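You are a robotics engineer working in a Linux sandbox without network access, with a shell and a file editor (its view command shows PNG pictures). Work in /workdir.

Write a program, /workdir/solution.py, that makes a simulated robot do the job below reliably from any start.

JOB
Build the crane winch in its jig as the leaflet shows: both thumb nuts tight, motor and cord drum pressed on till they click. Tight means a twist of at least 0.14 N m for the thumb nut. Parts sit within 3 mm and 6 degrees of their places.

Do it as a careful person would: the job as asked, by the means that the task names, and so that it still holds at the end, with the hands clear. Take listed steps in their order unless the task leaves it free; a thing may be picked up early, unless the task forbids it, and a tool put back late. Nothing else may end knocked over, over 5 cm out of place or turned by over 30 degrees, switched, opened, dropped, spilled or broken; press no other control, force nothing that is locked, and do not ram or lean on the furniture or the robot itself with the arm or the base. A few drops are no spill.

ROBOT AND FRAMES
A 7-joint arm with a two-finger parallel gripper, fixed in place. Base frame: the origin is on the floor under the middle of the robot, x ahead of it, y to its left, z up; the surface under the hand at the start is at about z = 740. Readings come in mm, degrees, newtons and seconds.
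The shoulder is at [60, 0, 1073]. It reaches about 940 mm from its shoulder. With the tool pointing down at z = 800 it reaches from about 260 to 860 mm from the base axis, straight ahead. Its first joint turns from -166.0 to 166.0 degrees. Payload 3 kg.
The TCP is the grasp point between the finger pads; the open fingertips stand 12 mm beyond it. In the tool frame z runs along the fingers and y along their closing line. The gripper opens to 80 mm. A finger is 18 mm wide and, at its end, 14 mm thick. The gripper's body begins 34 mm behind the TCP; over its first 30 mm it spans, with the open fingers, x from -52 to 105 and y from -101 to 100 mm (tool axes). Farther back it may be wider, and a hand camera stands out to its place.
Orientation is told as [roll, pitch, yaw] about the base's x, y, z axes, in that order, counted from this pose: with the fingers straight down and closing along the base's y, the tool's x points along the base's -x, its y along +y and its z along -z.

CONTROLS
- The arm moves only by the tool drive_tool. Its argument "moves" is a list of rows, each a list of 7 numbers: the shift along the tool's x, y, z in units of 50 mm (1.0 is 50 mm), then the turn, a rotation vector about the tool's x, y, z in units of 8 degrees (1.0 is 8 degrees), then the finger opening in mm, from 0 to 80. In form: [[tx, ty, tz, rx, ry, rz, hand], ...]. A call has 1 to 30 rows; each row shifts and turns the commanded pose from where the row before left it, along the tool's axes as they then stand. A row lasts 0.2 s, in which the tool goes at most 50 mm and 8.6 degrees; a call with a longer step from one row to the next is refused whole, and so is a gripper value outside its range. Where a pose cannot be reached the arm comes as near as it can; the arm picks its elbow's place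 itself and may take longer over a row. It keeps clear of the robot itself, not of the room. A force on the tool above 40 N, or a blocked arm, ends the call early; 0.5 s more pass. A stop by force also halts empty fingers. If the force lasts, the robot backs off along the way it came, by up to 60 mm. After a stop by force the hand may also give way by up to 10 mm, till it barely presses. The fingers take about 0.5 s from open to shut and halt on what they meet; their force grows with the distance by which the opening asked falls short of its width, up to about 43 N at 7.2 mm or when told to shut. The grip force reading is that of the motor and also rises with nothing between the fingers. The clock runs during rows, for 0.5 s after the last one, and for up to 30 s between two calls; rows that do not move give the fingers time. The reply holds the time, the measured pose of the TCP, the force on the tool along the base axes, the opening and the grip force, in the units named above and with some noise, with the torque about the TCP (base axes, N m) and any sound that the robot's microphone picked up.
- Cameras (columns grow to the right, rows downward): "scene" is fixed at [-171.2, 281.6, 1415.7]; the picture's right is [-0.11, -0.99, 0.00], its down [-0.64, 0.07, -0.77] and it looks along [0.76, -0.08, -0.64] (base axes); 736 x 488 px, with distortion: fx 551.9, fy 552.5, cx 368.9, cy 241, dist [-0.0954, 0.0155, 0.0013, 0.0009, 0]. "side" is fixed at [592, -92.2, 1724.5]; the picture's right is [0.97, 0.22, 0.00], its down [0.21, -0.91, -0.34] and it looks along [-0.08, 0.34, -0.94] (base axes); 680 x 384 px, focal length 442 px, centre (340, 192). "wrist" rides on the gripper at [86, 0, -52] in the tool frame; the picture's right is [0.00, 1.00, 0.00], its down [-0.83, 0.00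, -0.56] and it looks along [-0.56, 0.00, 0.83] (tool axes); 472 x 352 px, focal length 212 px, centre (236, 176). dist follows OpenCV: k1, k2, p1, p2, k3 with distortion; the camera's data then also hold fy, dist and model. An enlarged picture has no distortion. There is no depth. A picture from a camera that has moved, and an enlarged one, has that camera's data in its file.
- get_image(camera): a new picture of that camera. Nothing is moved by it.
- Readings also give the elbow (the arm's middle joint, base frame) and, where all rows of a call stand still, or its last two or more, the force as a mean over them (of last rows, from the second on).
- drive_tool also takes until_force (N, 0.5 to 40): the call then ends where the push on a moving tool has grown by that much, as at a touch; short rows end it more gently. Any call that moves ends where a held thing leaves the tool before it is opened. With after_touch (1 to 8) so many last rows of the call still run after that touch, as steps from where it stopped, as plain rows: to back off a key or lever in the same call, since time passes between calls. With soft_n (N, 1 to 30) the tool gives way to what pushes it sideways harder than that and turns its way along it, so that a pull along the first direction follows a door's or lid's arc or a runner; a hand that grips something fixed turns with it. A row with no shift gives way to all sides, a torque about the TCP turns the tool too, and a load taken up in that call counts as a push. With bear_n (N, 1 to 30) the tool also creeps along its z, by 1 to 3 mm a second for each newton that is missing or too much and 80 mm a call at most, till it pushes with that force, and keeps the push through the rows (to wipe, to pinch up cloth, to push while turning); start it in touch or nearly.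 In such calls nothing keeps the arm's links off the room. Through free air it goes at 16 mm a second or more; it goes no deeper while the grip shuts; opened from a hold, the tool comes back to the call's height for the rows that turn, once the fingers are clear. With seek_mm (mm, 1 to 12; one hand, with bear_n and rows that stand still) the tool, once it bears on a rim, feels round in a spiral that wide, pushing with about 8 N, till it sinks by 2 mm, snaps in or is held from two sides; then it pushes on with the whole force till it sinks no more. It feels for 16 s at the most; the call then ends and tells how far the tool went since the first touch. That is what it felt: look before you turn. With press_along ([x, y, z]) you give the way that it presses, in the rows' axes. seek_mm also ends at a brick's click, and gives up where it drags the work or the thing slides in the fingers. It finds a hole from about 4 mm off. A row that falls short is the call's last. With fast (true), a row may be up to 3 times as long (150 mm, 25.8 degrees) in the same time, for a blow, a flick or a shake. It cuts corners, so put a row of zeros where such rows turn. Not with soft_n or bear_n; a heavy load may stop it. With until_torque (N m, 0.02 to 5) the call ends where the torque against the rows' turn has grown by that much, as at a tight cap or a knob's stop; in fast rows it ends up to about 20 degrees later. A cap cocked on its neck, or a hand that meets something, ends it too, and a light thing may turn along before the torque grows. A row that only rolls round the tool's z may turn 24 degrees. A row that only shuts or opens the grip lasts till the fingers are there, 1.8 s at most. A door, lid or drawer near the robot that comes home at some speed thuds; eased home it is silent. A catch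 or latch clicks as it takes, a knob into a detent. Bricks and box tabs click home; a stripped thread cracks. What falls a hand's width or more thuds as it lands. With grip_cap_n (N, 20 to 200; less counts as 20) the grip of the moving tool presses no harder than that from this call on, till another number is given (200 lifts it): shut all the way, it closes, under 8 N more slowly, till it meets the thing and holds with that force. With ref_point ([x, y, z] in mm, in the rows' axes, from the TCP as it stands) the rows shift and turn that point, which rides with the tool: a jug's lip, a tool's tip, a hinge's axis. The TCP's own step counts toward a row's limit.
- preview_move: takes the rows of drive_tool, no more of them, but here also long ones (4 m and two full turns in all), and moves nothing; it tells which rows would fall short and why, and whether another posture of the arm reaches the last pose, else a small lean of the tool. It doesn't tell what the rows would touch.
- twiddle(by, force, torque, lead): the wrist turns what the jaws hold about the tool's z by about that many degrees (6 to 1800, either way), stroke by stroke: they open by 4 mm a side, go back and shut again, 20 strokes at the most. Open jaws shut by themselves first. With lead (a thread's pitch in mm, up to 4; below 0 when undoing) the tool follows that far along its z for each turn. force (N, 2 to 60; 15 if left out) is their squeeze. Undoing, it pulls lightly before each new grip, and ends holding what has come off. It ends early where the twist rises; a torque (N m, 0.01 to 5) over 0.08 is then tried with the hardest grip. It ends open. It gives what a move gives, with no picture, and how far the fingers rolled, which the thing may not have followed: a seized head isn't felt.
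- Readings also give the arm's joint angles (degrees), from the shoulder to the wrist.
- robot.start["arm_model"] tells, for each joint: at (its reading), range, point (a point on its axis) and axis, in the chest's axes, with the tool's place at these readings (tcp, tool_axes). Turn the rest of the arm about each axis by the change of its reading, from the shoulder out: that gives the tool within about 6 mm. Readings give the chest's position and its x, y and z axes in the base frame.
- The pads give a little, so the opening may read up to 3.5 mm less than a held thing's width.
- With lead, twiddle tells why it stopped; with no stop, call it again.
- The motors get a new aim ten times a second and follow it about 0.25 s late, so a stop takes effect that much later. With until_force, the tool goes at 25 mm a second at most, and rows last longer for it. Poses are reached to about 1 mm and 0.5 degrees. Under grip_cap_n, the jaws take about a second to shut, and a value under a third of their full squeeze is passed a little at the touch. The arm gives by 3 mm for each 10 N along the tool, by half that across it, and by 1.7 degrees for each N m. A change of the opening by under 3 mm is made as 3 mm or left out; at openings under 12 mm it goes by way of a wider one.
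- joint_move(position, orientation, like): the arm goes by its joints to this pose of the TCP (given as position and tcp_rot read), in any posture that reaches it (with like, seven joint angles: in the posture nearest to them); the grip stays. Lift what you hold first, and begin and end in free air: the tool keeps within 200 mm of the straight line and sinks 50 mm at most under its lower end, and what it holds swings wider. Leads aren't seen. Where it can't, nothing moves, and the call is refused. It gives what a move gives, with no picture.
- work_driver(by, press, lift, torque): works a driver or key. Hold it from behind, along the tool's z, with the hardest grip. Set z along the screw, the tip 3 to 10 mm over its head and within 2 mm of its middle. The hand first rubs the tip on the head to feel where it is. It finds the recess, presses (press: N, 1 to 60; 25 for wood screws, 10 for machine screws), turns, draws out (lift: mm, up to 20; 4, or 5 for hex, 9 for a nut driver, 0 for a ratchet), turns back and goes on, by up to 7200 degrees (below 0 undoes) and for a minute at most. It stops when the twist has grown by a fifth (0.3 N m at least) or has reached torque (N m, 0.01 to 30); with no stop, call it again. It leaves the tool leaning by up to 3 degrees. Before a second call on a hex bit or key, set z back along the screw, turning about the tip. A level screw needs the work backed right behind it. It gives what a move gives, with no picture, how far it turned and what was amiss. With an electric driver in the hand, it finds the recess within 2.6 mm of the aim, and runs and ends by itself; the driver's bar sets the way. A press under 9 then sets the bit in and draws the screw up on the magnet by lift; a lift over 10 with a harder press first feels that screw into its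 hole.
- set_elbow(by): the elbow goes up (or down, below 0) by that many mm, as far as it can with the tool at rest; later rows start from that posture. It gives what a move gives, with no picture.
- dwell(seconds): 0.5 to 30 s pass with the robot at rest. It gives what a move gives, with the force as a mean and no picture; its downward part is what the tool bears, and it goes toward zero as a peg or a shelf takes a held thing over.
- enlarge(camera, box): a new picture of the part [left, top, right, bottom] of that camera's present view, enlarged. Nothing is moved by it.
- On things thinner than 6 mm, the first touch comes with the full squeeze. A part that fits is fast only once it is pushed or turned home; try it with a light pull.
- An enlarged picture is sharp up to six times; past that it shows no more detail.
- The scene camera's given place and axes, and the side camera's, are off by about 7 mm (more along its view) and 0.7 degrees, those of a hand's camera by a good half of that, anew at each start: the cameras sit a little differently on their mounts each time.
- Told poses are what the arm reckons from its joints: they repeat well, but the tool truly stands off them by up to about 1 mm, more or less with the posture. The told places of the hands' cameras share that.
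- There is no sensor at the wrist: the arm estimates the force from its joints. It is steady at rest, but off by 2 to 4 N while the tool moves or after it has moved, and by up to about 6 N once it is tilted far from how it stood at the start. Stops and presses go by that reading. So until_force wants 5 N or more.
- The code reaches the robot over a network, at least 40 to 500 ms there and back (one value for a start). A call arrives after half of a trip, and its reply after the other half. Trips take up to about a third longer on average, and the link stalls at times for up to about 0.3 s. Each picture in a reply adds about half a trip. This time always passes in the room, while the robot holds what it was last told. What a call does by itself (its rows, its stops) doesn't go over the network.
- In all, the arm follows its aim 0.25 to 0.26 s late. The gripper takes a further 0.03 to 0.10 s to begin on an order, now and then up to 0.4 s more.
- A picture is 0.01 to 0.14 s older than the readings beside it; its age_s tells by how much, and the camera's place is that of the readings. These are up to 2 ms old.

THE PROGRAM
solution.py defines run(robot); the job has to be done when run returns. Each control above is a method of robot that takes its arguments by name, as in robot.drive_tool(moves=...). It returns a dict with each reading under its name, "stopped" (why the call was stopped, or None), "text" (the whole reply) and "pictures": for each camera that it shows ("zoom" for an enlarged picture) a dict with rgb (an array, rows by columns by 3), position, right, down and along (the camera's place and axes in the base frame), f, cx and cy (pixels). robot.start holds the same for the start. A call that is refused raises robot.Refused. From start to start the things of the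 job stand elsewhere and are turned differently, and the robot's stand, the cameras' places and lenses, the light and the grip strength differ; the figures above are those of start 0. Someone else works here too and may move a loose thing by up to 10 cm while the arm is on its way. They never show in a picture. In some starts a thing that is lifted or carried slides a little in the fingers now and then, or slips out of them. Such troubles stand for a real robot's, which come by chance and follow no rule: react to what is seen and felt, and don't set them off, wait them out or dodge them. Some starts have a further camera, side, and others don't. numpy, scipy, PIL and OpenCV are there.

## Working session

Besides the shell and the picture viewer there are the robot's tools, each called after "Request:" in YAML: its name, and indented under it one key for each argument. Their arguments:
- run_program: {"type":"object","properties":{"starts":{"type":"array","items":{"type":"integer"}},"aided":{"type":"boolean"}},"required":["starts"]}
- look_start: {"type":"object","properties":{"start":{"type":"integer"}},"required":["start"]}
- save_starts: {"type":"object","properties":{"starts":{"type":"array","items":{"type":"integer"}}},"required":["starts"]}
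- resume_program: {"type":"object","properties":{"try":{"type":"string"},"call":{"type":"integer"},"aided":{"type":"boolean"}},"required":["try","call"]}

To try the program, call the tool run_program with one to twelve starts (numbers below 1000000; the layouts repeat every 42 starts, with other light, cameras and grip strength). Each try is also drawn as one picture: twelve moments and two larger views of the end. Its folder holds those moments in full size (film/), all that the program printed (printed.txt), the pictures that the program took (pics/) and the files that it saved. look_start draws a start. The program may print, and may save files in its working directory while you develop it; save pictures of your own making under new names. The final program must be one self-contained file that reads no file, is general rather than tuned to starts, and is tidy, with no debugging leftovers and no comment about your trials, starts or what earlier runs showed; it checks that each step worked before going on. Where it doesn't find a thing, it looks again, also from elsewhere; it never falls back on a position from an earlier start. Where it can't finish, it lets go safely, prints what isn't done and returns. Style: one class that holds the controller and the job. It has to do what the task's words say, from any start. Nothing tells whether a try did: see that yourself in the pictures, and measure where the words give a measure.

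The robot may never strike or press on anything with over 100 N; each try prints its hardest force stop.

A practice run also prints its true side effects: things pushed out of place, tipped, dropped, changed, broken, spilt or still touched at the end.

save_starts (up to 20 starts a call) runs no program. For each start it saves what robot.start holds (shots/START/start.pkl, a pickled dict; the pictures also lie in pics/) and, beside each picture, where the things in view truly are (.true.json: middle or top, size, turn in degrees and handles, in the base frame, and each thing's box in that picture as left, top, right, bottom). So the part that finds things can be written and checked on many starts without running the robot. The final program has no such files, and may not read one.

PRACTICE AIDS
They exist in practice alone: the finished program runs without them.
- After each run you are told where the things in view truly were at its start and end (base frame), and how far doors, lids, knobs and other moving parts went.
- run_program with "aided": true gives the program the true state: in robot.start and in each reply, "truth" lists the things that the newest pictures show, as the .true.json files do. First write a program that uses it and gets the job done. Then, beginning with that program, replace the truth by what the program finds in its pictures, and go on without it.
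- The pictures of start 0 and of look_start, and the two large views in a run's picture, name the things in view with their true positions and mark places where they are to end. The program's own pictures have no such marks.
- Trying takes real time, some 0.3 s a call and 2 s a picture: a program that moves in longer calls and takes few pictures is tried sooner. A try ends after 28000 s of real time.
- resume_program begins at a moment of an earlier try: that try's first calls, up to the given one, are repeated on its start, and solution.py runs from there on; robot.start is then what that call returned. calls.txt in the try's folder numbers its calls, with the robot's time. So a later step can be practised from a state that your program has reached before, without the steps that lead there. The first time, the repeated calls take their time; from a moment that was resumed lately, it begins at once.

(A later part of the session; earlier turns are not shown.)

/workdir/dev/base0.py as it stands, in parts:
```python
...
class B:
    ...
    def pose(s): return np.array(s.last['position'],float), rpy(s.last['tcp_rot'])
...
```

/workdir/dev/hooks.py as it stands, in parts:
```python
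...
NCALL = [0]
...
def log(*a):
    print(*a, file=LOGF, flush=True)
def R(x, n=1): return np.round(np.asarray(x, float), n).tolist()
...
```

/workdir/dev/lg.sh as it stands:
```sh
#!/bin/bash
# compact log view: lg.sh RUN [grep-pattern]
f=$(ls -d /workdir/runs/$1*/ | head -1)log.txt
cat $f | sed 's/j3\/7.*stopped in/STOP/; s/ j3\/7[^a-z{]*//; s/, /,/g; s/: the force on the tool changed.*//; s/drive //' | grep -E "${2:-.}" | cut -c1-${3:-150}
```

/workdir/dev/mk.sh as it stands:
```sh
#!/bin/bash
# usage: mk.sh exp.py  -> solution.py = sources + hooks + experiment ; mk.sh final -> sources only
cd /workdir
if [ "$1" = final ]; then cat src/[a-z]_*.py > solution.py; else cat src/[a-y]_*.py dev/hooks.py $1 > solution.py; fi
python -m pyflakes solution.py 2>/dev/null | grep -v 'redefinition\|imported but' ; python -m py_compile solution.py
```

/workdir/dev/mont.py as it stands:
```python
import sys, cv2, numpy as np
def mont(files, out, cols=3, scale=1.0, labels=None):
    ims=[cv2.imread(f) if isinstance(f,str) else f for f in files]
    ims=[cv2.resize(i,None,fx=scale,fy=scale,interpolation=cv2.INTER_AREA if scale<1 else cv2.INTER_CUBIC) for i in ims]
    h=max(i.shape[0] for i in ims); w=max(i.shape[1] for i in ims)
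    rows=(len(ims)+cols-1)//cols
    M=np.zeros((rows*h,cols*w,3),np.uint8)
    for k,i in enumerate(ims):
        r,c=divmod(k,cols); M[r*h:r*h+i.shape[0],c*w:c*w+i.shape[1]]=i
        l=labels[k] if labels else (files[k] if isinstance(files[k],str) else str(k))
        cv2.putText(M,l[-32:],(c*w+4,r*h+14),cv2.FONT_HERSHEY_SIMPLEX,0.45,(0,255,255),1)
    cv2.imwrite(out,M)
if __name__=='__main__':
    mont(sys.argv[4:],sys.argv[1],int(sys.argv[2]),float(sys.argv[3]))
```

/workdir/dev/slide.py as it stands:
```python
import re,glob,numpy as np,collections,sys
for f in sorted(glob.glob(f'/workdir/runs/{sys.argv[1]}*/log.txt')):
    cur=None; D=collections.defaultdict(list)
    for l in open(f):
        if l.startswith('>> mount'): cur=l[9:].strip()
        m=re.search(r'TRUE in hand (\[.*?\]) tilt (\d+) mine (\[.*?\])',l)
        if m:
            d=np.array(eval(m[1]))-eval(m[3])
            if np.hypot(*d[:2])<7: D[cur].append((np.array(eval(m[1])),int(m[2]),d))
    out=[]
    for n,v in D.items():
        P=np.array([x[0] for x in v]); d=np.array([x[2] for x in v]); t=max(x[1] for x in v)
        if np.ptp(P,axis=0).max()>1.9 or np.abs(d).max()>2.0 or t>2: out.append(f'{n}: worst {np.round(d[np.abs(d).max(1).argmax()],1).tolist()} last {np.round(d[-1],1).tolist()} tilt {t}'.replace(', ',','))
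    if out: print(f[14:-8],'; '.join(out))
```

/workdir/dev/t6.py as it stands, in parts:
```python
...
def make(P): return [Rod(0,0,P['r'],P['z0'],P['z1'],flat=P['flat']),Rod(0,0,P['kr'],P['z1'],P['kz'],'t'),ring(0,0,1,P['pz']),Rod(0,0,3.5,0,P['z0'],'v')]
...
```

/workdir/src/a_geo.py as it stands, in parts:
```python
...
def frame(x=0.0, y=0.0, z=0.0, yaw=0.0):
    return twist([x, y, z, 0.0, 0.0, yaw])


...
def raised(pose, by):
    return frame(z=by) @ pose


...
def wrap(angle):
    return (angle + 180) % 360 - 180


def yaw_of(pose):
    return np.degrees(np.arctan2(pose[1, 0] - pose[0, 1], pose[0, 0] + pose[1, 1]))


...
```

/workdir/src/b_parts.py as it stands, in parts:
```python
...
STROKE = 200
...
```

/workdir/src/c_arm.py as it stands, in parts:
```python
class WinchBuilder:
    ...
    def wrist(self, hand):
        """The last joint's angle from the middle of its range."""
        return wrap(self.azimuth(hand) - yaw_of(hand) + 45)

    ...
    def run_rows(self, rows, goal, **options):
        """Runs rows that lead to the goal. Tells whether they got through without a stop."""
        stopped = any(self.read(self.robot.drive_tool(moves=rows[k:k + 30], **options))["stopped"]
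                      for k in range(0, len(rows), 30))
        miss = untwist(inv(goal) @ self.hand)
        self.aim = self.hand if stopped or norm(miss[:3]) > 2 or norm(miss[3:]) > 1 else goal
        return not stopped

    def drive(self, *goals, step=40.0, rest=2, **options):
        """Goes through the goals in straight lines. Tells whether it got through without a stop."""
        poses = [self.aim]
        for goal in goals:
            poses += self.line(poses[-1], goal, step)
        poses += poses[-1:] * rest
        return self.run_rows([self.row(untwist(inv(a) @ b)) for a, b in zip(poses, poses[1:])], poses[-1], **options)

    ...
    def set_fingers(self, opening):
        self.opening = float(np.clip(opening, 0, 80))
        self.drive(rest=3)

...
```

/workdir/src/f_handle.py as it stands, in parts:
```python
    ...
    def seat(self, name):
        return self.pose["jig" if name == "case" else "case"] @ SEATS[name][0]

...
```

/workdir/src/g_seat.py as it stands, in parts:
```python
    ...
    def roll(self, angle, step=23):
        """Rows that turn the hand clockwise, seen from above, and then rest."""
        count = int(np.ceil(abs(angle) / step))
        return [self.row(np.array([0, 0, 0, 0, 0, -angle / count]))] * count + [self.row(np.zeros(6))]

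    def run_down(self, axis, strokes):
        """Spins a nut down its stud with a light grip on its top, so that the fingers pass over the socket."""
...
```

```bash
cd /workdir; sed -i 's/print(.   .,.; ..join(out)\[:1500\])/print("   ","; ".join(out).replace("stopped in row","row").replace("the held thing left the tool; the commanded pose is","LEFT")[:700])/' dev/sum.sh; dev/sum.sh 026 | cut -c1-600; python dev/slide.py 026; grep 'TRUE moved' runs/026*/log.txt | grep -v 'tilt [012]$' | cut -c6-
```

```text
== 026_start11: 89 165.5 s dri | Stopped: the middle shaft was not found. Not done: middle shaft, long shaft, red gear, green gear, white gear, bridge, left nut, right nut, motor, spa
    grip38.9; STOP#70:row 6: LEFT; insert middle shaft False gap 60.4 x0; put_down#70; search middle shaft#72; reach#83; reach#84
== 026_start12: 325 484.3 s dr | The winch is built.
    grip27.8; insert case True gap -0.1 x3; insert motor True gap 2.2 x3
== 026_start13: 292 457.8 s dr | The winch is built.
    grip42.3
== 026_start15: 269 509.1 s dr | Stopped: the motor was not found. Not done: motor, spacer, drum.
    grip27.9; press_home motor False gap -2.7#247; put_down#247; search motor#252
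== 026_start18: 307 467.2 s dr | The winch is built.
    search case#19; grip28.8
== 026_start3: 303 587.6 s dr | The winch is built.
    grip25.8
== 026_start44: 289 490.6 s dr | The winch is built.
    grip36.0
== 026_start45: 299 495.5 s dr | The winch is built.
    grip26.9
== 026_start48: 67 144.4 s dri | Stopped: the left shaft was not found. Not done: left shaft, middle shaft, long shaft, red gear, green gear, white gear, bridge, left nut, right nut, 
    grip30.9; STOP#49:row 15: LEFT; insert left shaft False gap 20.2 x0; put_down#49; search left shaft#51
== 026_start53: 47 129.3 s dri | Stopped: the case was not found. Not done: case, left shaft, middle shaft, long shaft, red gear, green gear, white gear, bridge, left nut, right nut, 
    grip27.7; STOP#28:row 11: LEFT; insert case False gap 18.4 x0; put_down#28; search case#30; reach#41; reach#42
== 026_start57: 291 518.7 s dr | The winch is built.
    grip35.7
== 026_start6: 310 474.0 s dr | The winch is built.
    grip28.0; seek(bridge)#190; STOP#190:row 3: it sank and bears again, or is held from two sides; ; insert bridge True gap 1.4 x2
026_start13 left nut: worst [1.3,-0.8,-2.1] last [1.3,-0.8,-2.1] tilt 0
026_start15 long shaft: worst [-0.6,-0.5,-4.2] last [-0.1,-0.4,-0.3] tilt 0; white gear: worst [-0.6,0.4,-0.5] last [-0.6,0.4,-0.5] tilt 4; motor: worst [-4.7,-0.7,1.1] last [-4.7,-0.7,1.1] tilt 2
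026_start18 case: worst [1.0,0.0,-5.1] last [1.4,-0.1,-0.8] tilt 1; white gear: worst [-1.3,0.2,-0.7] last [-1.3,0.2,-0.7] tilt 3; right nut: worst [2.1,0.7,-1.0] last [2.1,0.6,-1.4] tilt 0
026_start3 green gear: worst [-0.3,-0.4,0.7] last [-0.1,-0.1,-0.1] tilt 3; right nut: worst [2.2,0.5,-1.4] last [1.5,0.4,-0.7] tilt 0; motor: worst [0.1,0.1,-10.3] last [0.6,0.5,-0.6] tilt 2
026_start44 bridge: worst [0.7,-0.4,-2.2] last [0.7,-0.4,-2.2] tilt 1
026_start6 case: worst [0.7,0.6,-4.1] last [1.0,0.5,-0.4] tilt 1; bridge: worst [-0.2,-0.1,-4.2] last [-0.2,-0.1,-4.2] tilt 0; spacer: worst [1.9,0.5,-0.4] last [1.9,0.0,-1.6] tilt 4
026_start11/log.txt:    TRUE moved short shaft [170.9, 0.6, 2.4] yaw -81.7 tilt 90
026_start13/log.txt:    TRUE moved long shaft [30.6, -0.5, 41.0] yaw -105.2 tilt 3
026_start15/log.txt:    TRUE moved winch motor [-247.9, -0.4, 9.5] yaw 101.6 tilt 90
026_start53/log.txt:    TRUE moved winch case [-96.0, 4.8, 37.3] yaw -4.6 tilt 11
```

```bash
cd /workdir && dev/lg.sh 026_start15 '.' 150 | awk '/>> pick motor/,/<< put_down/' | uniq | head -48; dev/lg.sh 026_start13 '.' 170 | grep -B7 -A6 -m1 'hardest'; dev/lg.sh 026_start48 '.' 150 | awk '/>> insert left shaft/,/>> take_stock/'
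```

```text
>> pick motor
#228 t421 n22  p [334.03,-8.06,85.2] [0.4,40.1,169.6] F [-0.8,2.2,-2.2] T 0.07 w 31.2 g 0.0
    TRUE moved thumb nut [67.4,0.1,57.5] yaw 14.6 tilt 0
   fit106 tray+motor q=0.55 d [-0.6,-1.24,0.33,-0.0,-0.0,0.27] at [268.64,-26.24,0.38] -10.3 tilt 0.0
   fit107 motor q=0.53 d [-0.28,0.46,-0.43,-0.0,0.0,-0.01] at [340.25,-10.79,7.95] -10.3 tilt 0.0
#231 t424 n2  p [332.54,-8.26,64.1] [0.3,40.1,170.1] F [-0.1,1.2,-0.5] T 0.02 w 31.2 g 0.0
#232 t426 n5 {'until_force': 10} p [332.19,-8.33,44.3] [0.3,40.1,170.1] F [-0.4,2.1,-0.6] T 0.0 w 31.2 g 0.0
   fit108 motor q=0.54 d [-0.19,0.13,-1.15,0.0,-0.0,-0.37] at [340.09,-10.63,6.79] -10.6 tilt 0.0
#234 t429 n7  p [332.82,-9.67,44.4] [0.4,40.1,170.1] F [1.1,1.1,-0.3] T -0.06 w 31.2 g 0.2
#235 t430 n3  p [332.82,-9.67,44.4] [0.3,40.1,170.1] F [0.7,0.9,-0.3] T -0.05 w 14.1 g 28.0
#236 t432 n7  p [332.74,-9.89,68.5] [0.3,40.1,170.1] F [0.3,2.2,-0.9] T -0.05 w 14.1 g 27.3
<< pick motor True 
>> insert motor
#237 t438 n23  p [-47.41,-0.02,96.4] [0.6,39.8,180.9] F [-0.7,0.9,-1.0] T -0.06 w 14.2 g 28.1
    TRUE in hand [6.0,0.4,-20.9] tilt 2 mine [6.7,-0.4,-19.3] tilt 0.4
   fit109 motor q=0.25 d [-0.1,0.34,-0.03,0.65,0.1,-0.21] at [-40.1,-0.56,58.73] -0.2 tilt 0.9
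   fit110 motor q=0.39 d [-0.0,0.7,-4.14,0.38,-4.2,-0.77] at [-43.06,-0.85,54.19] -0.8 tilt 4.5
   fit111 case+bridge q=0.62 d [-1.31,0.65,-0.63,-0.09,-0.0,-0.05] at [-1.63,0.53,10.12] -0.2 tilt 0.4
#240 t442 n4  p [-49.45,1.34,90.6] [0.5,44.0,181.7] F [-0.1,1.5,-0.6] T -0.11 w 14.2 g 28.2
    TRUE in hand [6.0,-0.2,-20.8] tilt 2 mine [10.7,0.5,-21.9] tilt 0.6
   fit112 motor q=0.33 d [-0.33,-0.1,-0.47,0.4,0.01,0.16] at [-41.67,0.55,48.35] 0.2 tilt 0.9
   fit113 motor q=0.39 d [-0.0,-0.04,-0.79,0.04,-0.06,0.07] at [-42.05,0.73,48.02] 0.1 tilt 0.6
   fit114 case+bridge q=0.63 d [0.11,0.0,-0.22,-0.09,-0.0,0.03] at [-1.52,0.53,9.9] -0.2 tilt 0.5
#243 t446 n8 {'until_force': 6.0} p [-49.16,1.34,83.8] [0.4,44.0,181.6] F [-0.3,1.1,-0.6] T -0.09 w 14.2 g 28.3
#244 t447 n5 {'until_force': 6} p [-49.31,1.34,83.8] [0.5,44.0,181.6] F [-0.5,1.0,-0.5] T -0.16 w 14.2 g 28.0 STOP row 3
<< insert motor True gap 5.3
>> press_home motor
#245 t449 n14 {'until_force': 15} p [-49.51,1.98,83.7] [0.4,44.3,181.5] F [-0.9,1.6,0.0] T -0.08 w 14.1 g 28.2 STOP row 6
#246 t452 n14 {'until_force': 22} p [-50.5,1.84,83.0] [0.7,44.4,181.6] F [-1.8,2.5,0.0] T -0.1 w 14.2 g 27.9 STOP row 8
#247 t455 n14 {'until_force': 30} p [-53.97,2.36,75.8] [0.0,44.5,180.9] F [-9.5,3.7,24.5] T -0.15 w 14.4 g 27.7
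<< press_home motor False gap -2.7
>> put_down
#248 t458 n11  p [-49.52,1.41,130.2] [0.2,44.0,181.2] F [0.0,1.4,-1.0] T -0.08 w 14.4 g 28.0
#249 t462 n13  p [-235.28,0.69,56.7] [0.2,44.0,181.2] F [-1.2,1.8,-0.9] T -0.2 w 14.2 g 27.2
#250 t464 n8 {'until_force': 6.0} p [-235.92,0.77,37.3] [0.2,44.0,181.2] F [-1.0,1.9,-1.2] T -0.05 w 14.2 g 28.1
#251 t466 n3  p [-235.99,0.84,37.4] [0.2,44.0,181.2] F [-1.2,1.6,-1.1] T -0.02 w 22.2 g 0.0
#252 t468 n5  p [-235.56,1.26,82.1] [0.2,44.0,181.2] F [0.4,1.7,-1.4] T -0.2 w 22.2 g 0.0
<< put_down  
#1 t2 n8  p [0.15,-190.18,269.8] [-0.1,7.8,90.0] F [-0.1,-1.3,1.0] T 0.05 w 80.1 g 0.0
   fit1 jig q=0.84 d [-0.66,-0.75,0.0,0.0,-0.0,-1.86] at [25.76,29.03,0.0] 26.1 tilt 0.0
#3 t6 n6  p [-170.15,-215.42,269.9] [-0.1,7.9,90.1] F [-0.8,-0.7,-0.2] T 0.12 w 80.1 g 0.1
#5 t9 n12  p [189.98,-215.49,270.0] [-0.1,7.9,90.1] F [-1.9,-0.3,0.0] T 0.05 w 80.1 g 0.1
#7 t14 n16  p [0.59,0.16,44.7] [0.1,0.1,89.8] F [-0.8,0.9,0.0] T 0.17 w 19.8 g 0.0
#8 t15 n5  p [0.24,-0.05,27.7] [0.1,0.1,89.8] F [-1.2,0.7,0.2] T 0.35 w 19.8 g 0.0
#9 t17 n12 {'until_force': 6.0} p [0.46,0.45,23.0] [0.1,0.1,89.8] F [-2.0,0.8,-0.1] T 0.17 w 19.8 g 0.0 STOP row 6: the force on the tool passed its limit at 40 N (the  {
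#10 t18 n1  p [0.24,0.38,62.2] [0.2,0.2,89.8] F [-1.1,-0.3,-0.5] T -0.03 w 79.6 g 0.1{'stops so far': '1,the hardest at 40 N'}
#11 t22 n18  p [39.98,-0.41,115.0] [0.2,15.0,0.1] F [-1.6,-2.6,-0.3] T 0.04 w 79.6 g 0.0{'stops so far': '1,the hardest at 40 N'}
   fit2 jig q=0.86 d [3.0,0.05,0.7,-0.3,-0.15,-0.0] at [3.0,0.05,0.7] -0.0 tilt 0.3
#13 t26 n10  p [7.14,6.77,115.2] [-0.2,-0.2,45.2] F [-0.9,-2.4,-1.2] T -0.06 w 79.6 g 0.1{'stops so far': '1,the hardest at 40 N'}
   fit3 jig q=0.83 d [0.46,-1.29,0.86,-0.07,-0.16,-0.07] at [0.46,-1.29,0.86] -0.1 tilt 0.2
#15 t28 n9  p [0.19,29.3,114.5] [0.2,10.0,89.9] F [-2.4,0.8,-0.5] T -0.03 w 79.6 g 0.0{'stops so far': '1,the hardest at 40 N'}
   fit4 jig q=0.86 d [-0.76,-3.22,0.53,0.33,-0.28,-0.04] at [-0.76,-3.22,0.53] -0.0 tilt 0.4
>> insert left shaft
#49 t94 n15  p [-18.89,-0.82,66.0] [0.3,-9.9,75.0] F [1.1,-0.1,-0.6] T -0.09 w 0.0 g 24.3 STOP row 15: the held thing left the tool; the commanded pos
<< insert left shaft False gap 20.2
>> put_down
#50 t95 n3  p [-18.89,-0.82,66.1] [0.3,-9.9,75.0] F [0.9,0.0,-0.7] T -0.06 w 11.0 g 0.1
#51 t97 n5  p [-18.61,-0.54,111.3] [0.3,-9.9,75.0] F [0.2,0.1,-1.0] T -0.08 w 11.0 g 0.1
<< put_down  
>> search left shaft
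#52 t100 n11  p [-19.15,-109.36,270.0] [-0.1,8.0,90.0] F [0.3,0.4,-0.4] T -0.12 w 80.0 g 0.0
>> take_stock
```

```bash
cd /workdir && ls runs/026_start48/film; python dev/mont.py /tmp/m.png 2 1 $(ls runs/026_start48/pics/*zoom.png | tail -7 | head -1) $(ls runs/026_start11/pics/*zoom.png | tail -7 | head -1) $(ls runs/026_start53/pics/*zoom.png | tail -7 | head -1) $(ls runs/026_start15/pics/*zoom.png | tail -9 | head -1)
```

```text
00_0s.png
01_13s.png
02_28s.png
03_34s.png
04_56s.png
05_69s.png
06_83s.png
07_94s.png
08_105s.png
09_112s.png
10_131s.png
11_144s.png
```

View /tmp/m.png

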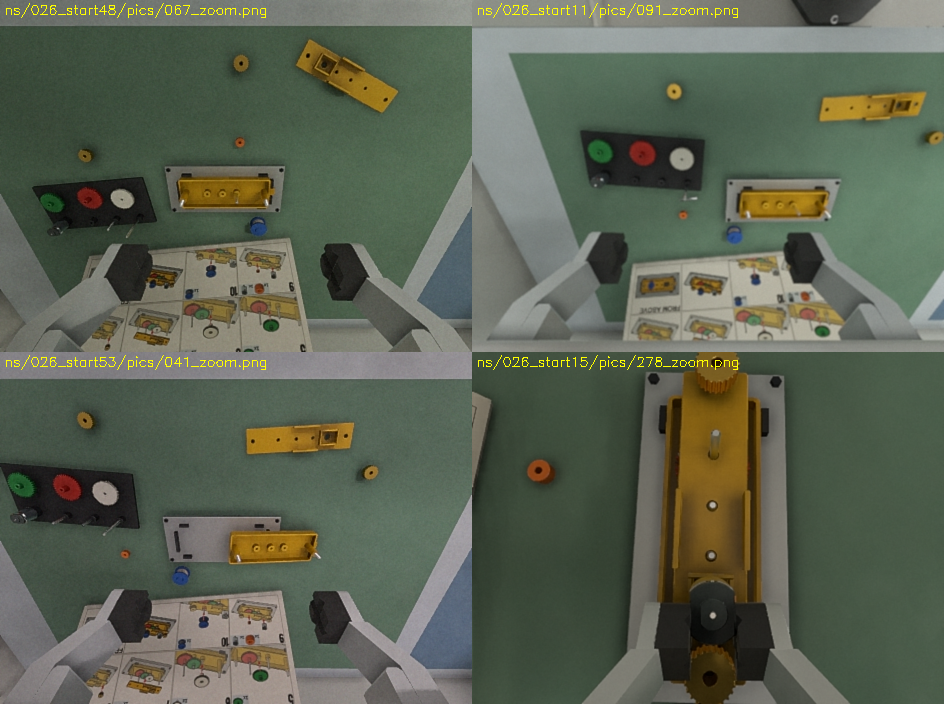

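```bash
cd /workdir/runs/026_start15 && python ../../dev/mont.py /tmp/m.png 3 1 f107.jpg f108.jpg f109.jpg f110.jpg f112.jpg f113.jpg; cd ../..;  dev/lg.sh 025_start11 '.' 150 | awk '/>> pick motor/,/<< insert motor/' | uniq | grep -v 'case+' | head -16;  dev/lg.sh 026_start3 '.' 150 | awk '/>> insert motor/,/<< insert motor/' | uniq | grep -v 'case+' | head -16
```

```text
>> pick motor
#224 t320 n22  p [305.6,-53.13,83.7] [-0.1,29.8,175.4] F [0.1,-2.4,1.6] T -0.05 w 31.0 g 0.0
    TRUE moved thumb nut [67.0,2.1,58.4] yaw -164.8 tilt 0
   fit106 tray+motor q=0.53 d [0.58,-0.63,0.42,0.0,0.0,0.45] at [241.82,-76.18,0.28] -4.1 tilt 0.0
   fit107 motor q=0.61 d [-0.45,-0.49,-0.98,0.0,-0.0,0.38] at [311.13,-54.08,7.3] -3.7 tilt 0.0
#227 t321 n2  p [304.75,-53.98,62.2] [-0.1,29.7,176.3] F [0.8,0.3,0.8] T -0.09 w 31.0 g 0.0
#228 t323 n5 {'until_force': 10} p [304.89,-53.84,42.0] [-0.1,29.7,176.3] F [1.4,-2.2,0.7] T -0.06 w 31.0 g 0.0
   fit108 motor q=0.56 d [0.01,0.1,-0.07,-0.0,-0.0,0.09] at [311.15,-53.98,7.23] -3.6 tilt 0.0
#230 t324 n3  p [304.89,-53.84,42.0] [-0.1,29.7,176.3] F [1.4,-1.9,0.8] T -0.05 w 14.2 g 38.9
#231 t326 n7  p [304.89,-53.84,66.5] [-0.1,29.7,176.3] F [1.1,-2.0,-0.3] T -0.22 w 14.2 g 39.5
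<< pick motor True 
>> insert motor
#232 t331 n20  p [-47.01,-0.08,94.3] [0.3,29.5,179.9] F [1.1,-1.2,0.5] T -0.08 w 13.9 g 38.8
    TRUE in hand [4.2,-1.2,-19.3] tilt 3 mine [2.6,-0.2,-17.2] tilt 0.4
   fit109 motor q=0.31 d [-0.28,0.16,-0.23,-0.28,0.16,-0.57] at [-40.51,-0.11,59.29] -0.8 tilt 0.1
   fit110 motor q=0.49 d [-0.01,0.17,-4.47,-0.22,-1.22,0.45] at [-41.64,-0.08,54.92] 0.2 tilt 1.4
>> insert motor
#245 t479 n21  p [-41.92,-0.22,92.0] [-0.3,0.1,1.3] F [-0.4,-0.6,-1.2] T 0.1 w 13.9 g 26.2
    TRUE in hand [0.0,0.0,-24.3] tilt 0 mine [-0.1,-0.1,-14.0] tilt 0.2
   fit115 motor q=0.25 d [-0.02,-0.21,0.32,-0.33,0.02,0.17] at [-42.09,-0.87,59.75] 0.9 tilt 0.5
   fit116 motor q=0.66 d [0.0,-0.29,-9.7,0.18,1.71,0.49] at [-43.04,-0.72,49.75] 1.2 tilt 1.8
#248 t482 n3  p [-41.63,0.68,91.0] [-0.5,-1.5,0.3] F [-0.2,-0.3,-1.6] T 0.23 w 13.9 g 25.8
    TRUE in hand [0.1,0.2,-24.3] tilt 2 mine [-0.5,-0.3,-23.7] tilt 0.3
   fit118 motor q=0.66 d [0.19,0.11,0.21,0.0,-0.0,0.04] at [-41.38,0.17,48.95] 0.3 tilt 0.3
   fit119 motor q=0.72 d [-0.01,-0.04,-0.4,0.15,-1.82,-0.68] at [-40.24,0.12,48.35] -0.5 tilt 1.6
#251 t487 n7  p [-40.72,-0.21,91.5] [-0.5,-1.5,0.3] F [-0.9,-0.2,-0.8] T 0.14 w 13.9 g 26.3
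#252 t489 n7  p [-41.42,0.09,90.7] [-0.5,-1.5,0.3] F [-0.4,-0.9,-0.7] T 0.07 w 13.9 g 26.1
#253 t491 n7 {'until_force': 6.0} p [-41.22,0.19,84.0] [-0.5,-1.5,0.3] F [-0.2,0.0,-0.4] T 0.15 w 13.9 g 26.1
#254 t493 n5 {'until_force': 6} p [-41.53,0.68,81.8] [-0.5,-1.5,0.3] F [-0.6,-0.8,0.9] T 0.11 w 13.9 g 25.8 STOP row 4
<< insert motor True gap 2.9
```

View /tmp/m.png

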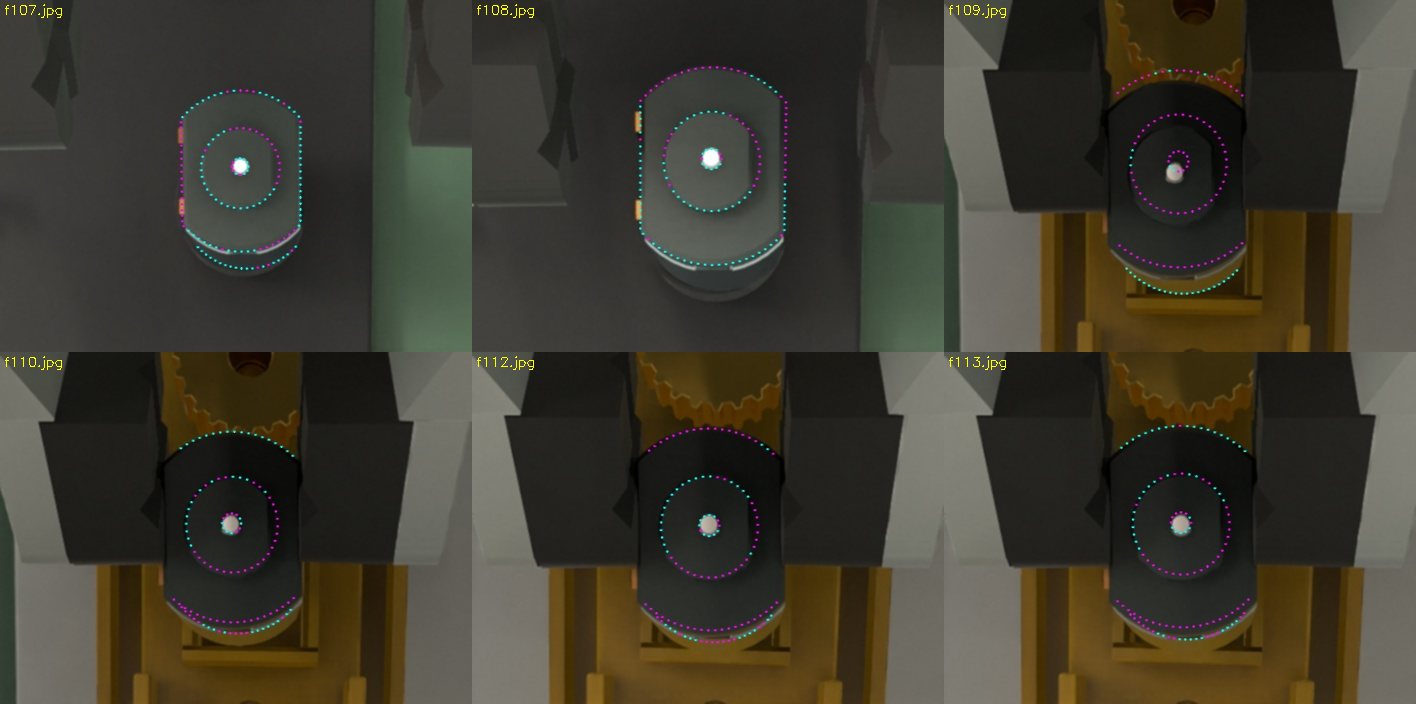

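```bash
cd /workdir
grep 'STATE' runs/025_start14/log.txt | tr '\n' ';'; cat > dev/x.py <<'E'
def run(robot):
    w=make(robot,'025_start14/state_left_nut.pkl'); NCALL[0]=1000
    name='left nut'; axis=w.seat(name); axis[:2,3]=w.pose[name][:2,3]
    def yaw(tag):
        r=w.robot.get_image(camera='wrist')
        t=min((t for t in r['truth'] if t['name']=='thumb nut'),key=lambda t:norm(np.array(t['centre'][:2])-axis[:2,3]))
        log('   YAW',tag,t['yaw'],t['centre'][2]); return t['yaw']
    r=w.robot.preview_move(moves=[[0,0,0,0,-8,0,28]]); log('PREVIEW',{k:v for k,v in r.items() if k!='pictures'})
    r=w.robot.preview_move(moves=[[-8,0,0,0,0,0,28],[0,0,0,0,1,0,28]]); log('PREVIEW',{k:v for k,v in r.items() if k!='pictures'})
    w.opening=28
    w.run_down(axis,9); yaw('after 9')
    def stroke(opening,angle,z=23.5,step=23,**opt):
        start=axis@frame(z=z,yaw=w.wrist(axis)+STROKE/2)
        w.drive(start); w.set_fingers(opening)
        ok=w.run_rows(w.roll(angle,step),w.aim@frame(yaw=-angle),**opt); y=yaw(f'op {opening} angle {angle} {opt} ok {ok} held')
        w.set_fingers(28); w.drive(start); return y
    last=None
    for k in range(8):
        y=stroke(18,150)
        if last is not None and abs(wrap(y-last))<3: break
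        last=y
    for op in (17,16,15,13,0,0): stroke(op,60,step=10)
    start=min((axis@frame(z=19,yaw=y+15) for y in (0,180)),key=lambda h:abs(w.wrist(h)))
    w.drive(raised(start,4.5),start,step=5)
    for grip in (28,0):
        for step in (5,15):
            for tq in (0.05,0.1,0.14,0.18,0.22,0.28):
                w.drive(start); w.set_fingers(grip)
                ok=w.run_rows(w.roll(30,step),w.aim@frame(yaw=-30),until_torque=tq)
                log('   TEST',grip,step,tq,'stopped' if not ok else 'through',R(wrap(yaw_of(w.hand)-yaw_of(start))),w.torque)
                if grip==0: w.set_fingers(28)
            yaw('after tests')
E
dev/mk.sh dev/x.py
```

```text
=== STATE survey after call 20;=== STATE case after call 39;=== STATE left shaft after call 59;=== STATE middle shaft after call 80;=== STATE long shaft after call 101;=== STATE red gear after call 122;=== STATE green gear after call 144;=== STATE white gear after call 165;=== STATE bridge after call 185;=== STATE left nut after call 205;=== STATE right nut after call 226;=== STATE motor after call 260;=== STATE spacer after call 280;=== STATE drum after call 300;
```

Request:
resume_program:
  try: "025_start14"
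  call: 205
  aided: true

```text
start 14: the program ran to its end; ended at 659 s after 174 calls; force stops 0; side effects: none; picture: runs/027_start14/film.png
truly, at the start (base frame, mm): winch case middle [424.0, 395.0, 763.0], turned -41.0 degrees; long shaft middle [733.0, 70.0, 775.0], turned 146.0 degrees; red gear middle [767.0, -13.0, 756.0], turned 146.0 degrees; green gear middle [821.0, -49.0, 756.0], turned 146.0 degrees; white gear middle [713.0, 23.0, 756.0], turned 146.0 degrees; bridge plate middle [365.0, 233.0, 746.0], turned -82.0 degrees; spacer middle [852.0, 201.0, 744.0], turned 72.0 degrees; thumb nut middle [495.0, 137.0, 747.0], turned -2.0 degrees; thumb nut middle [546.0, -65.0, 747.0], turned -111.0 degrees; winch motor middle [850.0, -11.0, 766.0], turned -34.0 degrees; cord drum middle [555.0, 115.0, 752.0], turned -168.0 degrees; top knob middle [104.0, 479.0, 755.0], turned -45.0 degrees; leaflet middle [714.0, 428.0, 873.0], turned -33.0 degrees
truly, at the end (base frame, mm): winch case middle [596.0, 206.0, 773.0], turned -45.0 degrees; long shaft middle [620.0, 182.0, 782.0], turned -168.0 degrees; short shaft middle [602.0, 200.0, 770.0], turned 123.0 degrees; short shaft middle [585.0, 217.0, 770.0], turned 84.0 degrees; red gear middle [621.0, 182.0, 772.0], turned 135.0 degrees; green gear middle [602.0, 200.0, 772.0], turned 90.0 degrees; white gear middle [585.0, 217.0, 772.0], turned 166.0 degrees; bridge plate middle [600.0, 203.0, 789.0], turned -45.0 degrees; spacer middle [852.0, 201.0, 744.0], turned 72.0 degrees; thumb nut middle [552.0, 250.0, 793.0], turned 81.0 degrees; thumb nut middle [546.0, -65.0, 747.0], turned -111.0 degrees; winch motor middle [850.0, -12.0, 766.0], turned -34.0 degrees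; cord drum middle [555.0, 115.0, 752.0], turned -168.0 degrees; leaflet middle [714.0, 428.0, 873.0], turned -33.0 degrees; gear stand middle [778.0, 3.0, 749.0], turned -34.0 degrees
```

```bash
cd /workdir; grep -E 'PREVIEW' runs/027*/log.txt | cut -c1-900; dev/lg.sh 027 '.' 120 | grep -B2 'YAW' | grep -v '^--' | grep -v TRUE | grep -E 'YAW|w 1[0-9]' | cut -c1-140; grep TEST runs/027*/log.txt | awk '{printf "%s/%s/%s %s %s T%s; ", $2,$3,$4,$5,$6,$7} NR%6==0{print ""}'
```

```text
PREVIEW {'stopped': None, 'text': 'every row is in reach', 'every row is in reach': '', 'truth': [{'name': 'winch case', 'centre': [595.0, 206.0, 773.0], 'size': [162.0, 56.0, 46.0], 'yaw': -45.0, 'tilt': 0, 'foot_top_z': [750.0, 796.0]}, {'name': 'long shaft', 'centre': [620.0, 182.0, 782.0], 'size': [4.0, 4.0, 58.0], 'yaw': -166.0, 'tilt': 0, 'foot_top_z': [753.0, 811.0]}, {'name': 'red gear', 'centre': [619.0, 182.0, 772.0], 'size': [39.0, 39.0, 20.0], 'yaw': 135.0, 'tilt': 0, 'foot_top_z': [762.0, 782.0]}, {'name': 'green gear', 'centre': [601.0, 200.0, 772.0], 'size': [35.0, 35.0, 20.0], 'yaw': 90.0, 'tilt': 0, 'foot_top_z': [762.0, 782.0]}, {'name': 'white gear', 'centre': [584.0, 217.0, 772.0], 'size': [35.0, 35.0, 20.0], 'yaw': 165.0, 'tilt': 0, 'foot_top_z': [762.0, 782.0]}, {'name': 'bridge plate', 'centre': [599.0, 203.0, 789.0], 'size': [152.0, 34.0, 13.0], 'yaw': -46.0, 'til
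PREVIEW {'stopped': None, 'text': 'every row is in reach', 'every row is in reach': '', 'truth': [{'name': 'winch case', 'centre': [595.0, 206.0, 773.0], 'size': [162.0, 56.0, 46.0], 'yaw': -45.0, 'tilt': 0, 'foot_top_z': [750.0, 796.0]}, {'name': 'long shaft', 'centre': [620.0, 182.0, 782.0], 'size': [4.0, 4.0, 58.0], 'yaw': -166.0, 'tilt': 0, 'foot_top_z': [753.0, 811.0]}, {'name': 'red gear', 'centre': [619.0, 182.0, 772.0], 'size': [39.0, 39.0, 20.0], 'yaw': 135.0, 'tilt': 0, 'foot_top_z': [762.0, 782.0]}, {'name': 'green gear', 'centre': [601.0, 200.0, 772.0], 'size': [35.0, 35.0, 20.0], 'yaw': 90.0, 'tilt': 0, 'foot_top_z': [762.0, 782.0]}, {'name': 'white gear', 'centre': [584.0, 217.0, 772.0], 'size': [35.0, 35.0, 20.0], 'yaw': 165.0, 'tilt': 0, 'foot_top_z': [762.0, 782.0]}, {'name': 'bridge plate', 'centre': [599.0, 203.0, 789.0], 'size': [152.0, 34.0, 13.0], 'yaw': -46.0, 'til
   YAW after 9 112.0 794.0
#1015 t393 n3  p [-66.61,0.95,69.0] [0.1,-0.1,217.0] F [2.1,-2.0,1.0] T 0.09 w 19.2 g 4.7
#1016 t396 n8  p [-66.47,0.38,68.9] [0.0,0.2,66.8] F [1.9,-2.2,1.5] T -0.05 w 19.5 g 4.1
   YAW op 18 angle 150 {} ok True held -35.0 794.0
#1021 t406 n3  p [-67.03,0.67,68.9] [0.0,-0.1,216.8] F [0.6,-2.6,0.5] T 0.0 w 19.5 g 2.7
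#1022 t409 n8  p [-67.24,0.31,68.9] [-0.1,0.0,66.9] F [1.2,-3.7,0.5] T 0.18 w 19.5 g 2.5
   YAW op 18 angle 150 {} ok True held -169.0 794.0
#1027 t419 n3  p [-66.61,0.52,69.0] [0.2,-0.1,216.8] F [2.1,-2.3,2.3] T -0.05 w 19.2 g 4.5
#1028 t421 n8  p [-66.89,0.53,69.2] [0.2,0.1,66.5] F [1.6,-2.2,1.1] T 0.07 w 19.5 g 5.1
   YAW op 18 angle 150 {} ok True held 111.0 793.0
#1033 t431 n3  p [-66.96,0.17,68.7] [0.2,0.0,216.5] F [1.2,-1.9,0.8] T -0.09 w 19.2 g 3.9
#1034 t433 n8  p [-67.1,0.46,69.3] [0.2,0.4,66.3] F [2.4,-2.5,1.2] T 0.11 w 19.5 g 4.7
   YAW op 18 angle 150 {} ok True held 106.0 793.0
#1039 t443 n3  p [-66.54,0.45,68.7] [0.1,-0.2,216.4] F [1.5,-2.7,1.1] T 0.06 w 19.2 g 4.5
#1040 t445 n8  p [-67.17,0.67,68.9] [0.1,0.1,66.3] F [2.0,-1.8,0.9] T 0.03 w 19.5 g 4.8
   YAW op 18 angle 150 {} ok True held 102.0 793.0
#1045 t456 n3  p [-66.68,0.03,69.1] [0.0,-0.2,216.4] F [1.2,-1.6,0.9] T 0.04 w 19.2 g 4.7
#1046 t458 n8  p [-66.96,0.31,69.2] [0.0,0.1,66.2] F [1.3,-4.2,0.4] T -0.02 w 19.5 g 5.4
   YAW op 18 angle 150 {} ok True held 101.0 793.0
#1051 t468 n3  p [-66.46,0.67,68.7] [0.3,-0.1,216.1] F [1.3,-2.1,-0.2] T 0.16 w 19.0 g 5.9
#1052 t470 n7  p [-66.82,0.74,69.0] [0.1,-0.1,156.1] F [2.1,-1.9,-1.3] T 0.07 w 19.2 g 6.3
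   YAW op 17 angle 60 {} ok True held 101.0 793.0
#1057 t477 n3  p [-67.1,0.6,69.0] [0.1,-0.2,216.2] F [2.1,-2.2,1.8] T 0.04 w 19.0 g 8.1
#1058 t479 n7  p [-66.68,0.45,69.3] [0.1,-0.1,156.4] F [2.0,-3.2,1.2] T 0.04 w 19.2 g 8.0
   YAW op 16 angle 60 {} ok True held 101.0 793.0
#1063 t487 n3  p [-66.82,0.45,68.7] [0.0,-0.1,216.3] F [0.2,-1.8,0.8] T 0.11 w 19.0 g 10.6
#1064 t489 n7  p [-66.89,0.81,68.9] [0.0,-0.1,156.2] F [1.5,-1.5,0.9] T 0.09 w 19.0 g 10.5
   YAW op 15 angle 60 {} ok True held 97.0 793.0
#1069 t496 n3  p [-66.46,0.67,68.4] [0.0,-0.1,216.2] F [0.9,-2.1,0.6] T 0.01 w 19.0 g 14.1
#1070 t498 n7  p [-66.39,0.74,68.5] [0.0,0.0,156.2] F [-0.4,-1.6,1.2] T 0.06 w 18.7 g 14.0
   YAW op 13 angle 60 {} ok True held 91.0 793.0
#1075 t506 n3  p [-66.82,0.45,69.1] [0.0,0.0,216.2] F [2.6,-1.7,0.8] T 0.03 w 18.7 g 21.1
#1076 t508 n7  p [-66.82,0.74,69.2] [0.0,-0.2,156.5] F [1.9,-2.0,0.9] T 0.03 w 18.5 g 21.0
   YAW op 0 angle 60 {} ok True held 84.0 793.0
#1081 t516 n3  p [-66.68,0.6,68.8] [-0.1,-0.1,216.4] F [1.7,-1.2,1.1] T 0.07 w 19.0 g 20.8
#1082 t518 n7  p [-66.54,0.74,69.0] [0.0,-0.1,156.4] F [1.2,-1.3,1.1] T 0.14 w 18.5 g 20.3
   YAW op 0 angle 60 {} ok True held 84.0 793.0
   YAW after tests 84.0 793.0
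   YAW after tests 84.0 793.0
   YAW after tests 84.0 793.0
   YAW after tests 81.0 793.0
28/5/0.05 through -30.6 T0.01; 28/5/0.1 through -30.6 T0.04; 28/5/0.14 through -30.5 T-0.01; 28/5/0.18 through -30.5 T-0.07; 28/5/0.22 through -30.5 T0.04; 28/5/0.28 through -30.7 T0.03; 
28/15/0.05 stopped -2.8 T0.05; 28/15/0.1 through -30.1 T0.22; 28/15/0.14 through -30.0 T0.02; 28/15/0.18 through -30.0 T-0.02; 28/15/0.22 through -30.0 T0.1; 28/15/0.28 through -30.1 T0.11; 
0/5/0.05 stopped -0.7 T0.08; 0/5/0.1 stopped -8.1 T0.0; 0/5/0.14 stopped -1.7 T-0.05; 0/5/0.18 stopped -2.6 T0.03; 0/5/0.22 stopped -23.3 T-0.1; 0/5/0.28 stopped -9.8 T0.15; 
0/15/0.05 stopped -3.1 T0.12; 0/15/0.1 stopped -1.7 T-0.1; 0/15/0.14 through -30.1 T0.02; 0/15/0.18 stopped -11.8 T0.0; 0/15/0.22 through -30.0 T0.15; 0/15/0.28 through -30.2 T0.08; 
```

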